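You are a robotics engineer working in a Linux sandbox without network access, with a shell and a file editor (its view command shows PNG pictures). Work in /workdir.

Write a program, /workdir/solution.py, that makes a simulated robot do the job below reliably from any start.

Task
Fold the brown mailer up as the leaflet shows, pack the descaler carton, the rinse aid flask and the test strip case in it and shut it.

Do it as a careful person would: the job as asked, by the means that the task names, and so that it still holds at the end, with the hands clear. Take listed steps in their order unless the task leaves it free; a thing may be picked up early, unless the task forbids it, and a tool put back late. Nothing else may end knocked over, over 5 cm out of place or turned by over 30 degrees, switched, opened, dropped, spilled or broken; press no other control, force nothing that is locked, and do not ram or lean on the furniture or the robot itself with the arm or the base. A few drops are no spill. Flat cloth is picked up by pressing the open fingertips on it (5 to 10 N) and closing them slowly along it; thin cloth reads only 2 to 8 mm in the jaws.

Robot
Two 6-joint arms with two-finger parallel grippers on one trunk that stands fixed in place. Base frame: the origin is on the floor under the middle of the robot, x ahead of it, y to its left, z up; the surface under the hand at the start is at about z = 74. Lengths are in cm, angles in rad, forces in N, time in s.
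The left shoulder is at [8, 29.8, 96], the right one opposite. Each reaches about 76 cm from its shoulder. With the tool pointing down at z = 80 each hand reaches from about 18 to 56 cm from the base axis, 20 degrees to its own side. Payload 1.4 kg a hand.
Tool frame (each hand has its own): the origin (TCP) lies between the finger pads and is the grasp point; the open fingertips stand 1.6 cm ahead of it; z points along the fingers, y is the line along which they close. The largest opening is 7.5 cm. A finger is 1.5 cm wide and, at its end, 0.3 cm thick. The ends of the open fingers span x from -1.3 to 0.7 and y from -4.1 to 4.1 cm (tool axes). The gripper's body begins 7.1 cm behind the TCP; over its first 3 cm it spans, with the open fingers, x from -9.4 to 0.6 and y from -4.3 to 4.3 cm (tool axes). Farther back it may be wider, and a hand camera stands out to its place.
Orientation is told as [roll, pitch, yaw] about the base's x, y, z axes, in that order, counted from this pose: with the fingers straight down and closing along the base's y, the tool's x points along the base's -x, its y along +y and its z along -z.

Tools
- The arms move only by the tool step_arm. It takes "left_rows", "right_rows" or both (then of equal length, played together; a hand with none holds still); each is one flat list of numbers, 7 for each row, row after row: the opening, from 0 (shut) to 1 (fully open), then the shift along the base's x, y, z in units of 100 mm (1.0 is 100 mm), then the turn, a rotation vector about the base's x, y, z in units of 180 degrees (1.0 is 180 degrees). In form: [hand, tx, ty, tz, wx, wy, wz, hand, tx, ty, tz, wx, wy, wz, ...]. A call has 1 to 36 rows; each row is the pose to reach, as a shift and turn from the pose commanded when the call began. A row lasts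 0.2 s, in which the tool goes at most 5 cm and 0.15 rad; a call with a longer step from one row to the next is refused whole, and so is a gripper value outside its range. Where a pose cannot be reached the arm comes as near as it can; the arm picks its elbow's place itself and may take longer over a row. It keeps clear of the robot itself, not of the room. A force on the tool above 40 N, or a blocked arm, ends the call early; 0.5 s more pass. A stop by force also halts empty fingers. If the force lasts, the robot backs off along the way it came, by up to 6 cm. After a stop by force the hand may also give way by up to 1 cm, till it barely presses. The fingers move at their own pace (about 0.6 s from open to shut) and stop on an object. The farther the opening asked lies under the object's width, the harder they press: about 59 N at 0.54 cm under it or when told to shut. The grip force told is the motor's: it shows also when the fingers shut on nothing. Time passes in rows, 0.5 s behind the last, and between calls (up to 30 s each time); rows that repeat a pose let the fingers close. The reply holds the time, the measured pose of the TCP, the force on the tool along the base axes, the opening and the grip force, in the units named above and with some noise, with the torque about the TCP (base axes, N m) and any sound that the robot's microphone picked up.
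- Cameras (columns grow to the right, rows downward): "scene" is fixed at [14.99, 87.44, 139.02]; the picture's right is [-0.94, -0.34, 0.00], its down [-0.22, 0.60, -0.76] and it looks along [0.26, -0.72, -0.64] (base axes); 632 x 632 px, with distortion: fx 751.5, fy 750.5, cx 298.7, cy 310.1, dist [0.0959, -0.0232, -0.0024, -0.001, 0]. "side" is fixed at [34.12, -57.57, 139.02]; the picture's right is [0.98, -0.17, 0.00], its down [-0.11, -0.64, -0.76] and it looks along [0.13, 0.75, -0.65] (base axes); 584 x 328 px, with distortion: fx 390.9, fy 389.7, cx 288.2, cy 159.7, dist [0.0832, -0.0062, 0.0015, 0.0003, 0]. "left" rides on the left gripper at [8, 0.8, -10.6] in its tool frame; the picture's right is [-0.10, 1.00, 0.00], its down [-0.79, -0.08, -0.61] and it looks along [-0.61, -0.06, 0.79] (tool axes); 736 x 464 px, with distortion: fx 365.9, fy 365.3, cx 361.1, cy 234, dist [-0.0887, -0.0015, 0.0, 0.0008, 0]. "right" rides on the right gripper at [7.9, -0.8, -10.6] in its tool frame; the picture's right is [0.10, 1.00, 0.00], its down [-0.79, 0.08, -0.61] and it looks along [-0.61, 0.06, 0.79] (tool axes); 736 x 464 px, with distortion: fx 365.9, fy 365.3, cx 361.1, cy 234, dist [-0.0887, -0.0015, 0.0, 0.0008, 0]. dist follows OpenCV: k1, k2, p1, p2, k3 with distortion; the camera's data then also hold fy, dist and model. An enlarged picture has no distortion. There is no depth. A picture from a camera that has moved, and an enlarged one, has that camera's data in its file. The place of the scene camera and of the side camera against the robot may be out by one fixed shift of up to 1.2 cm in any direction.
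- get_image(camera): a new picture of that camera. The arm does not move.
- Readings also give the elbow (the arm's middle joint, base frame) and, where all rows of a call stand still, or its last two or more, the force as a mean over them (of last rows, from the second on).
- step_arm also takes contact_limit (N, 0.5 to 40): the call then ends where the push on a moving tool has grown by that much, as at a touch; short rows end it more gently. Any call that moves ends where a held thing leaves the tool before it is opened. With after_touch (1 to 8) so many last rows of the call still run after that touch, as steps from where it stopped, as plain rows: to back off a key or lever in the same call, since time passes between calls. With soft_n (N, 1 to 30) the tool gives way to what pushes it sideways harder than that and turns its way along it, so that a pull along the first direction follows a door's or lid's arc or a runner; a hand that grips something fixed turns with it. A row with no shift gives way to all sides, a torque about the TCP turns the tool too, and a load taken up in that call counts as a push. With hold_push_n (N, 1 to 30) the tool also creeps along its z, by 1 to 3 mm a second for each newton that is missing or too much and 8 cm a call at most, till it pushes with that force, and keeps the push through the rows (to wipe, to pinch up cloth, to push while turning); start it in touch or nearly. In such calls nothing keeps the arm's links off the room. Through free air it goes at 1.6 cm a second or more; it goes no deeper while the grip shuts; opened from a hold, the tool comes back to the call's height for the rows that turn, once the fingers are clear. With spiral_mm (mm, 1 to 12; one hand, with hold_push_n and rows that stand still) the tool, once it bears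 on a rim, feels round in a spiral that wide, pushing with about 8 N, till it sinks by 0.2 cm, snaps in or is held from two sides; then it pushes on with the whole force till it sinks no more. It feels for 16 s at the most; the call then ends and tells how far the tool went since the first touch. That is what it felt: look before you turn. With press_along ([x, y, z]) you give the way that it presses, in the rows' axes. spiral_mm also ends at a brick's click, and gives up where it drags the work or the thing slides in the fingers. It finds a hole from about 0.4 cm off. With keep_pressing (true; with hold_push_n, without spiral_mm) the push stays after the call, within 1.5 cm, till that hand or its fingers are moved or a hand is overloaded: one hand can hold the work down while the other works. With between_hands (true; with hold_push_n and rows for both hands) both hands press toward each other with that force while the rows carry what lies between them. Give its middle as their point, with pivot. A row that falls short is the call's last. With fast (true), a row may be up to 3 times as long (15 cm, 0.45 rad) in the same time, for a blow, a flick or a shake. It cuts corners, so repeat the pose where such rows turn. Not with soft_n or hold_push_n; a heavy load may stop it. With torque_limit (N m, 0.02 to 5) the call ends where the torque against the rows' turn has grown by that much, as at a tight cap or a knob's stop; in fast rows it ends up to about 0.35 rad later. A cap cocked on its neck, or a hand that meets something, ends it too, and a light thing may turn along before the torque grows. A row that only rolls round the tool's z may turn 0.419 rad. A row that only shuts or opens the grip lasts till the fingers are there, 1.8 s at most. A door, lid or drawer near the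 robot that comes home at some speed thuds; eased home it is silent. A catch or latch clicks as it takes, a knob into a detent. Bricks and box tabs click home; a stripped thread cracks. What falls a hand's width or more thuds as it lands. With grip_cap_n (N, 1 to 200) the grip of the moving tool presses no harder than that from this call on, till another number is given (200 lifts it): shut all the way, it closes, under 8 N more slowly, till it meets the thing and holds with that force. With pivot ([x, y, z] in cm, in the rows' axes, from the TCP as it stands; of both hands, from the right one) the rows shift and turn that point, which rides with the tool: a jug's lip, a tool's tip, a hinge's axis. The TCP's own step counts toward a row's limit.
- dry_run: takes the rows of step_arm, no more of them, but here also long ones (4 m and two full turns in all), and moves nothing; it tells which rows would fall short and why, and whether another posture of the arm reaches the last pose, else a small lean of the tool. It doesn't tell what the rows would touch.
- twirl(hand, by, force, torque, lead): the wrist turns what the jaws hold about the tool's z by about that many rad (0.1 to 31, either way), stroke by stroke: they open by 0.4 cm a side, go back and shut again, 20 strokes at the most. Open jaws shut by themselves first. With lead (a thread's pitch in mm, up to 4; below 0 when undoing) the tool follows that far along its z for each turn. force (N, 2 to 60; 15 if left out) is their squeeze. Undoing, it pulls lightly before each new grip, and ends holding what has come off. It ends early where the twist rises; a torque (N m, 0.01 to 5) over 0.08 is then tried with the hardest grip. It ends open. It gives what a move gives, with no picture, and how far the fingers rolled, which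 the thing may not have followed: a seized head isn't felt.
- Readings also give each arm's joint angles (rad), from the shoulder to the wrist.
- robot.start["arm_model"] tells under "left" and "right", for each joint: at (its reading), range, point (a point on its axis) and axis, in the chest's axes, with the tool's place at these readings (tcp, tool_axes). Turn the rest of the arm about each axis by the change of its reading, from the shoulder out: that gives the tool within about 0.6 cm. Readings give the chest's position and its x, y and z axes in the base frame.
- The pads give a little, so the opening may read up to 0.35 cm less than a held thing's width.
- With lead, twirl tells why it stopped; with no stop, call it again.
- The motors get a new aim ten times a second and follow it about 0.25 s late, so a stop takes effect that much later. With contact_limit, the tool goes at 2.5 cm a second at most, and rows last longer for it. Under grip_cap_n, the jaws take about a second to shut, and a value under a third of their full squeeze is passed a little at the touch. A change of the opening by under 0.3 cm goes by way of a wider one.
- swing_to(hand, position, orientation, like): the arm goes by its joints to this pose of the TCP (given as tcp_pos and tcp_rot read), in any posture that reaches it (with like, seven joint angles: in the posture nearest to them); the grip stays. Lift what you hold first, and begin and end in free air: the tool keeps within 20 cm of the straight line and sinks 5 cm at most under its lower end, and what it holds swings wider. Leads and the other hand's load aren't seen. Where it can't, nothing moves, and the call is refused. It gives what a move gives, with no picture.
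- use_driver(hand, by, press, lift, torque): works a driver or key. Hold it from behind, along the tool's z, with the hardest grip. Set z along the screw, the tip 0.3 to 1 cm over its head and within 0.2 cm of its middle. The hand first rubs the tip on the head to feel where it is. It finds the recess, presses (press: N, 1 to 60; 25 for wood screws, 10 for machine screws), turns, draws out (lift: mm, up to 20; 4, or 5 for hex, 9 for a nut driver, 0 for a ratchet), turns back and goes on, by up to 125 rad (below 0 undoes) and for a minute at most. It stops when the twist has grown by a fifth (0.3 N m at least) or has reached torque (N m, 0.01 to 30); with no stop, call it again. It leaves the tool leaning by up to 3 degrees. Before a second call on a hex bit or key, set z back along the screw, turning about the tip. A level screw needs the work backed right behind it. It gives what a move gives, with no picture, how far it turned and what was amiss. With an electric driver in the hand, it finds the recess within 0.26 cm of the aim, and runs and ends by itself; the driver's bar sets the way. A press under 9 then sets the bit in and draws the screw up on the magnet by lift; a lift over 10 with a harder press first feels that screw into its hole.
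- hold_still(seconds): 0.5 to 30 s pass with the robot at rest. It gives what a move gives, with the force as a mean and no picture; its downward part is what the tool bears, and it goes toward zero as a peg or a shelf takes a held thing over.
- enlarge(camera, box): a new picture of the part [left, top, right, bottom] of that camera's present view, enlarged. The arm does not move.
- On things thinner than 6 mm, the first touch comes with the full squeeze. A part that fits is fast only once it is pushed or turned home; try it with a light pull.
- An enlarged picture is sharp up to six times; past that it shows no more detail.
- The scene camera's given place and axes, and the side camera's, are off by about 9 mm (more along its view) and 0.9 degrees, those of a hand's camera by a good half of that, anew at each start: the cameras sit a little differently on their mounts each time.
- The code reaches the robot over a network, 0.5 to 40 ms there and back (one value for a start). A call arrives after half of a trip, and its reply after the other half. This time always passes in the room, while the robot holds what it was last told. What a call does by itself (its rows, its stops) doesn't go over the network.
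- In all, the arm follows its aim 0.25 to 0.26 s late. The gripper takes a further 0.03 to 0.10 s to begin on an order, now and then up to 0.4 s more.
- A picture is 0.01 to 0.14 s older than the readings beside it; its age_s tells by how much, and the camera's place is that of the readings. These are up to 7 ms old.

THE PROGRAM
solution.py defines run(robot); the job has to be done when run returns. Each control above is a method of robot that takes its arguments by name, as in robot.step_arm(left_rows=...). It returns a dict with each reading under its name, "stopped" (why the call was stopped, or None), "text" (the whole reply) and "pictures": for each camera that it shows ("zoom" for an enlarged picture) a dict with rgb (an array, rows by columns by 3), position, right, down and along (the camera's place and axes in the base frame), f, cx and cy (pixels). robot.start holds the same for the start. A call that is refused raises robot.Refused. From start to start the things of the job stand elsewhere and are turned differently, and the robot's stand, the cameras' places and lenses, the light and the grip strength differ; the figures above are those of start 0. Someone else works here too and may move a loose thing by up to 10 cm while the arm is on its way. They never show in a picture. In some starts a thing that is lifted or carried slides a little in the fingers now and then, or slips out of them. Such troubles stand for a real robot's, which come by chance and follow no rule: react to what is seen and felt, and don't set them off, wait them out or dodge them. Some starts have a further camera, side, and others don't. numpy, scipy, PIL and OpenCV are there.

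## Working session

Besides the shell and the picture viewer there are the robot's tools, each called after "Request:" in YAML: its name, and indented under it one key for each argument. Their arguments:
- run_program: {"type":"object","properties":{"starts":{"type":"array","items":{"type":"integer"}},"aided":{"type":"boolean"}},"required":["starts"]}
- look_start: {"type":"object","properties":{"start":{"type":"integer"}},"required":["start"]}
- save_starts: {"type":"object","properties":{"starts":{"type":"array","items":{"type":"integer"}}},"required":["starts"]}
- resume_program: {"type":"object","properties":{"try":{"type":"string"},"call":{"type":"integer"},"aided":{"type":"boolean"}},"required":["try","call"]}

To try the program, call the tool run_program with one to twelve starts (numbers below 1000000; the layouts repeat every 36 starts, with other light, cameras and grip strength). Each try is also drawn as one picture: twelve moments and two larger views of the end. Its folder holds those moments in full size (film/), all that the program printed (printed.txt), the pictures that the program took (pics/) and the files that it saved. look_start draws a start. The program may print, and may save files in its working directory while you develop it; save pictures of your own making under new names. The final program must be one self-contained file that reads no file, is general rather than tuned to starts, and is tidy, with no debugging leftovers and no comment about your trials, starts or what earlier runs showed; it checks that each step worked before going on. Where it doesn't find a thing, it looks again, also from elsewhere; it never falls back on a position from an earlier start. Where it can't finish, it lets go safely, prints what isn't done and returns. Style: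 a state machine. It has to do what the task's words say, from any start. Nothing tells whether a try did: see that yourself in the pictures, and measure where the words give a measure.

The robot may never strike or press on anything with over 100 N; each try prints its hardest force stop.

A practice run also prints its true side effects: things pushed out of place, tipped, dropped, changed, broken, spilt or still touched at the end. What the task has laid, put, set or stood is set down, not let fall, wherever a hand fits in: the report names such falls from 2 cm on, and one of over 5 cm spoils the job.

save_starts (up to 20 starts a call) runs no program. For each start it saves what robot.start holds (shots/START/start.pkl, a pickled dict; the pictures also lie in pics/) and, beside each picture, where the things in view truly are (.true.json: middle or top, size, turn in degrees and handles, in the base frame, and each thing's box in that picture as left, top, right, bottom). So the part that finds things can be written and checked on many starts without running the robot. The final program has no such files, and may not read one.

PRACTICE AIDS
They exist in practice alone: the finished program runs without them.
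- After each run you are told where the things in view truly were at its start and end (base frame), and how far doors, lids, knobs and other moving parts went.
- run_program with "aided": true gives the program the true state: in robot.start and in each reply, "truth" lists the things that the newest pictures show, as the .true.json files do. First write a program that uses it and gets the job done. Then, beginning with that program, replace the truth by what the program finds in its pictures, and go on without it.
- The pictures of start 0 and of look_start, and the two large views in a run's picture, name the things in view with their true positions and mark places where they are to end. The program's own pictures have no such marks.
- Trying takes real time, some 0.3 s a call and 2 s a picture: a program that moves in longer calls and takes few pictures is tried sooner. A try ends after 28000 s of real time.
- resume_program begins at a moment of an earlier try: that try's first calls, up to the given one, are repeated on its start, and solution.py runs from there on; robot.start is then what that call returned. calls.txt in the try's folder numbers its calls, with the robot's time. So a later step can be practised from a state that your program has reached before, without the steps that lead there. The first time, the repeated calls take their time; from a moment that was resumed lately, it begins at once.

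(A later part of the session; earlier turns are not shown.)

```bash
cd /workdir; ls; ls runs | tail -5; ls runs/048_start20 runs/048_start20/pics; cat dev/e28.py; cat runs/048_start20/printed.txt | tail -80
```

```text
data
dev
pics
runs
shots
sim
solution.py
start0
view
044_start20
045_start20
046_start20
047_start20
048_start20
runs/048_start20:
calls.txt
cp_corner.pkl
cp_cranked.pkl
cp_down.pkl
film
film.png
pics
printed.txt
solution.py

runs/048_start20/pics:
435_zoom.json
435_zoom.png
436_side.json
436_side.png
437_zoom.json
437_zoom.png
444_side.json
444_side.png
445_zoom.json
445_zoom.png
448_side.json
448_side.png
449_zoom.json
449_zoom.png
451_side.json
451_side.png
452_zoom.json
452_zoom.png
454_side.json
454_side.png
455_zoom.json
455_zoom.png
457_side.json
457_side.png
458_zoom.json
458_zoom.png
461_side.json
461_side.png
462_zoom.json
462_zoom.png
464_side.json
464_side.png
465_zoom.json
465_zoom.png
468_side.json
468_side.png
469_zoom.json
469_zoom.png
471_side.json
471_side.png
472_zoom.json
472_zoom.png
474_side.json
474_side.png
475_zoom.json
475_zoom.png
478_side.json
478_side.png
479_zoom.json
479_zoom.png
481_side.json
481_side.png
482_zoom.json
482_zoom.png
484_side.json
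484_side.png
485_zoom.json
485_zoom.png
487_side.json
487_side.png
488_zoom.json
488_zoom.png
LH=A(0,5.39,7.06)
def lid_point(L,K=0,r=0,u=10.46,out=0.15):
    return LH+u*way(Y,90+L)+r*way(Y,90+L+K)-out*way(Y,180+L+K)
def brief(s,tag,h):
    if not s.sim: s.G.zoom('side',s.F.P(0,1,10),14); s.G.r['truth']=s.G.truth
    r=s.G.r; s.note(); a=s.ang; m=things(r).get('mailer',{})
    print('%-9s t%.0f'%(tag,r['t']),m.get('centre'),m.get('yaw'),m.get('tilt'),' '.join('%s%.0f'%(n,a.get(k,-999)) for n,k in (('L','lid'),('K','tuck flap'),('FW','front wall'),('lw','left lid wing'),('rw','right lid wing'))),'e',np.round(s.F.R.T@s.G.err(h)[0],1),'F',np.round(s.F.R.T@s.G.force(h)))
    if s.sim: s.robot.snap(tag); s.robot.hits={k:v for k,v in s.robot.hits.items() if not ('_mid' in k[0] and k[1].endswith(('inner_wall','outer_wall','tuck_flap')))}; s.robot.report()
def corner(s,k,lean=35):
    h=HAND[k]; g=W(A(k*9.48,-1.5,4.6),-Z,Y,0,lean=lean)
    s.over(h,raised(g,6,0.4),87); s.move(h,[raised(g,6,0.4),opened(g,0.4)],hold=1,free=True); s.G.settle(h); s.move(h,[g],hold=3); s.move(h,[loaded(g,-4*Z)]); brief(s,'corner',h); s.look()
    up=(g[0]+A(0,-1.5,4.5),g[1],0.25,g[3]); s.held[h]=dict(leave=[g,opened(g,0.25),opened(g,0.25),up,(up[0]+A(k*9,0,2),up[1],0.3,g[3])])
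def slant(k,tilt,rho,spin):
    z=Rx(rho)@-way(k*X,90-tilt); return z,Y*cs(spin)+way(k*X,180-tilt)*sn(spin)
def astride(k,L,K,width,F=0,C=0,back=0,tilt=68,M=0):
    """jaws either side of the tuck's side edge"""
    a=L+K; u=np.clip((-20-a)/66,0,1); P=lid_point(L,K,2.6,out=0)+k*(7.7+back)*X
    R=Rx(a)@Rz(-k*22*u)@aim(*slant(k,75+32*u,0,90)); f=-F*way(Y,L)-C*way(Y,90+L)
    return P,R,width/7.5,A(*f,*(M*X))
def tip_on(k,L,K,r,x,tilt,rho,spin,F=0,ft=0,off=0):
    """fingertip on the outer face of the tuck, or of the lid for r below 0"""
    K=K*(r>0); n=way(Y,L+K); R=aim(*slant(k,tilt,rho,spin)); P=lid_point(L,K,r,out=0.15+off)+k*x*X
    corners=np.array([(a,b,1.6) for a in (-.6,.6) for b in (-.3,.3)])@R.T; p=P-R[:,2]*1.6+n*(1.6*R[:,2]@n-(corners@n).min()); f=-F*n+ft*way(Y,90+L+K)
    return p,R,0,A(*f,*np.cross((P-p)/100,f))
def shut(s,k,L0):
    h=HAND[k]; o=OTHER[h]; first=astride(k,L0,0,4.5,back=4.5)
    s.over(h,raised(first,3),84); s.move(h,[first,astride(k,L0,0,4.5),astride(k,L0,0,2)],hold=1,free=True); brief(s,'astride',h)
    for L,wd in ((-70,1.7),(-45,1.3),(-18,1.0)): s.move(h,[astride(k,L,3,wd,2)],step=1); brief(s,'lift %d'%L,h)
    s.move(h,[astride(k,-18,3,0,1.5)],hold=2); s.move(h,[astride(k,-12,5,0,1,7,M=0.1)]); brief(s,'gripped',h); s.let_go(o); brief(s,'free',h)
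    for L,C in ((10,7),(30,6),(53,4)): s.move(h,[astride(k,L,3,0,1,C,M=0.15)],step=1); brief(s,'crank %d'%L,h)
    checkpoint(s,'cranked')
    back=lambda L,F,off=0,ft=0:tip_on(-k,L,0,-6.6,2,42,0,0,F,ft,off)
    s.move(o,[raised(back(53,0,1.5),2),back(53,0,0.8)],free=True,step=2); s.move(o,[back(53,3),back(60,15,0,-6)],step=0.5); brief(s,'backed',o)
    s.move(h,[astride(k,53,2,0),astride(k,53,2,4),astride(k,53,2,4)]); brief(s,'open',o); s.move(h,[astride(k,53,2,4,back=5)]); brief(s,'off',o); s.move(o,[back(72,15,0,-3),back(88,12)],step=0.5); brief(s,'down',o); s.look(); checkpoint(s,'down')
    front=lambda L,K,rho,F=0,ft=0,off=0,r=4.8:tip_on(k,L,K,r,1.5,35,rho,90,F,ft,off)
    s.move(o,[back(88,11)]); s.move(h,[raised(astride(k,53,2,0,back=5),2),front(88,0,0,off=5),front(88,0,0,off=0.3)],free=True); brief(s,'moved',h)
    for L,K,rho,F,ft,N in ((87,12,0,4,0,12),(85,32,0,6,0,10),(81,52,0,6,0,7),(73,76,8,6,-1,5),(60,95,18,6,-1,4),(49,105,24,6,0,4),(47,114,26,6,0,5),(54,113,26,6,1,8),(62,107,26,4,1,14)):
        s.G.play(step=1,**{h:world(s.F,[front(L,K,rho,F,ft)]),o:world(s.F,[back(L,N)])}); brief(s,'L%d K%d'%(L,K),h)
    checkpoint(s,'entered'); w=front(62,98,26); s.G.play(step=1,**{h:world(s.F,[w]),o:world(s.F,[back(66,18)])}); brief(s,'left',o)
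    s.move(o,[back(80,18),back(88,18)],step=0.4); brief(s,'pushed',o)
    top=lambda L,F,off=0:tip_on(k,L,0,-1.5,1.5,25,0,90,F,0,off)
    s.move(h,[raised(w,7),top(66,0,1.5)]); s.move(h,[top(70,4),top(90,8),top(90,15)],step=1); brief(s,'pressed',h); s.move(o,[back(88,0),back(88,0,5)]); s.park(o)
    s.wait(10); brief(s,'held',h); s.move(h,[top(90,0),top(90,0,6)],step=1); s.park(h); s.look('all'); brief(s,'shut',h); s.wait(20); s.look('all'); brief(s,'later',h)
def work(s):
    if s.sim: s.park('left'); s.park('right')
    else: s.G.zoom('side',s.F.P(0,16,7),8); print(angles(s.G.truth)); s.G.r['truth']=s.G.truth; s.note()
    corner(s,-1); checkpoint(s,'corner'); shut(s,1,s.ang.get('lid',-86))
def run(robot): work(begin(robot))
resumed side2 688.6 688.6
[39.6, -1.1, 74.1] y-85.0 t0 FW=86 LFE=90 LIW=96 LLW=102 LOW=90 LWT=83 RFE=90 RIW=90 RLW=92 ROW=90 RWT=90
corner    t696 [39.6, -1.1, 74.2] -85.0 0 L-86 K0 FW86 lw102 rw92 e [0.1 0.1 0.2] F [-3. -2.  2.]
astride   t702 [39.6, -1.1, 74.2] -85.0 0 L-86 K0 FW86 lw102 rw92 e [-0.1  0.3 -0.6] F [-0.  4. -1.]
lift -70  t704 [39.6, -1.1, 74.2] -85.0 0 L-72 K0 FW86 lw102 rw92 e [-0.4  0.8 -0.2] F [-0.  3. -2.]
lift -45  t706 [39.6, -1.1, 74.2] -85.0 0 L-44 K0 FW86 lw102 rw92 e [-0.5  0.6 -0.9] F [ 1.  3. -1.]
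lift -18  t708 [39.3, -1.2, 74.2] -86.0 0 L-24 K10 FW86 lw103 rw92 e [-1.   0.2  0.1] F [1. 9. 1.]
gripped   t710 [39.1, -1.2, 74.2] -87.0 0 L-24 K22 FW86 lw103 rw92 e [-1.3 -0.6  0.8] F [3. 8. 5.]
free      t714 [38.1, -0.8, 74.1] -87.0 0 L-24 K18 FW86 lw102 rw92 e [-0.8  0.3  0.7] F [2. 5. 7.]
crank 10  t716 [38.0, -0.8, 74.2] -86.0 0 L-0 K14 FW86 lw102 rw92 e [-0.8  0.4  0. ] F [2. 1. 8.]
crank 30  t718 [38.2, -0.9, 75.7] -86.0 17 L50 K0 FW86 lw102 rw92 e [-0.7  0.5  0.8] F [0. 2. 1.]
crank 53  t719 [40.1, -0.9, 74.2] -86.0 0 L58 K-1 FW86 lw102 rw92 e [-0.7  0.5  1. ] F [ 1. -0.  3.]
backed    t724 [40.3, -1.1, 74.1] -87.0 0 L62 K-6 FW86 lw102 rw92 e [ 0.4 -1.2  0.9] F [ 1.  7. 11.]
open      t726 [34.1, -0.9, 74.2] -69.0 0 L36 K-0 FW86 lw102 rw91 e [3.7 3.  5.9] F [-0. -1. -0.]
off       t727 [35.5, -5.6, 74.4] -71.0 2 L31 K-0 FW86 lw102 rw89 e [3.8 3.  6. ] F [ 0. -1.  0.]
down      t728 [34.9, -5.5, 74.2] -74.0 0 L33 K-0 FW86 lw102 rw89 e [3.4 1.7 5.4] F [0. 0. 1.]
Traceback (most recent call last):
  File "solution.py", line 403, in run
    def run(robot): work(begin(robot))
                    ~~~~^^^^^^^^^^^^^^
  File "solution.py", line 402, in work
    corner(s,-1); checkpoint(s,'corner'); shut(s,1,s.ang.get('lid',-86))
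                                          ~~~~^^^^^^^^^^^^^^^^^^^^^^^^^^
  File "solution.py", line 391, in shut
    s.move(o,[back(88,11)]); s.move(h,[raised(astride(k,53,2,0,back=5),2),front(88,0,0,off=5),front(88,0,0,off=0.3)],free=True); brief(s,'moved',h)
                             ~~~~~~^^^^^^^^^^^^^^^^^^^^^^^^^^^^^^^^^^^^^^^^^^^^^^^^^^^^^^^^^^^^^^^^^^^^^^^^^^^^^^^^^^^^^^^^^^^^
  File "solution.py", line 294, in move
    def move(s,h,path,**k): return s.G.play(**{h:world(s.F,path)},**k)
                                   ~~~~~~~~^^^^^^^^^^^^^^^^^^^^^^^^^^^
  File "solution.py", line 100, in play
    if margin(h,p,R)<0: raise RuntimeError('out of reach %s %s %s'%(h,p,ik(h,p,R)))
                        ^^^^^^^^^^^^^^^^^^^^^^^^^^^^^^^^^^^^^^^^^^^^^^^^^^^^^^^^^^^
RuntimeError: out of reach right [ 34.92 -15.83  89.51] [-0.07  0.26  2.45  0.45  0.15 -2.57]
```

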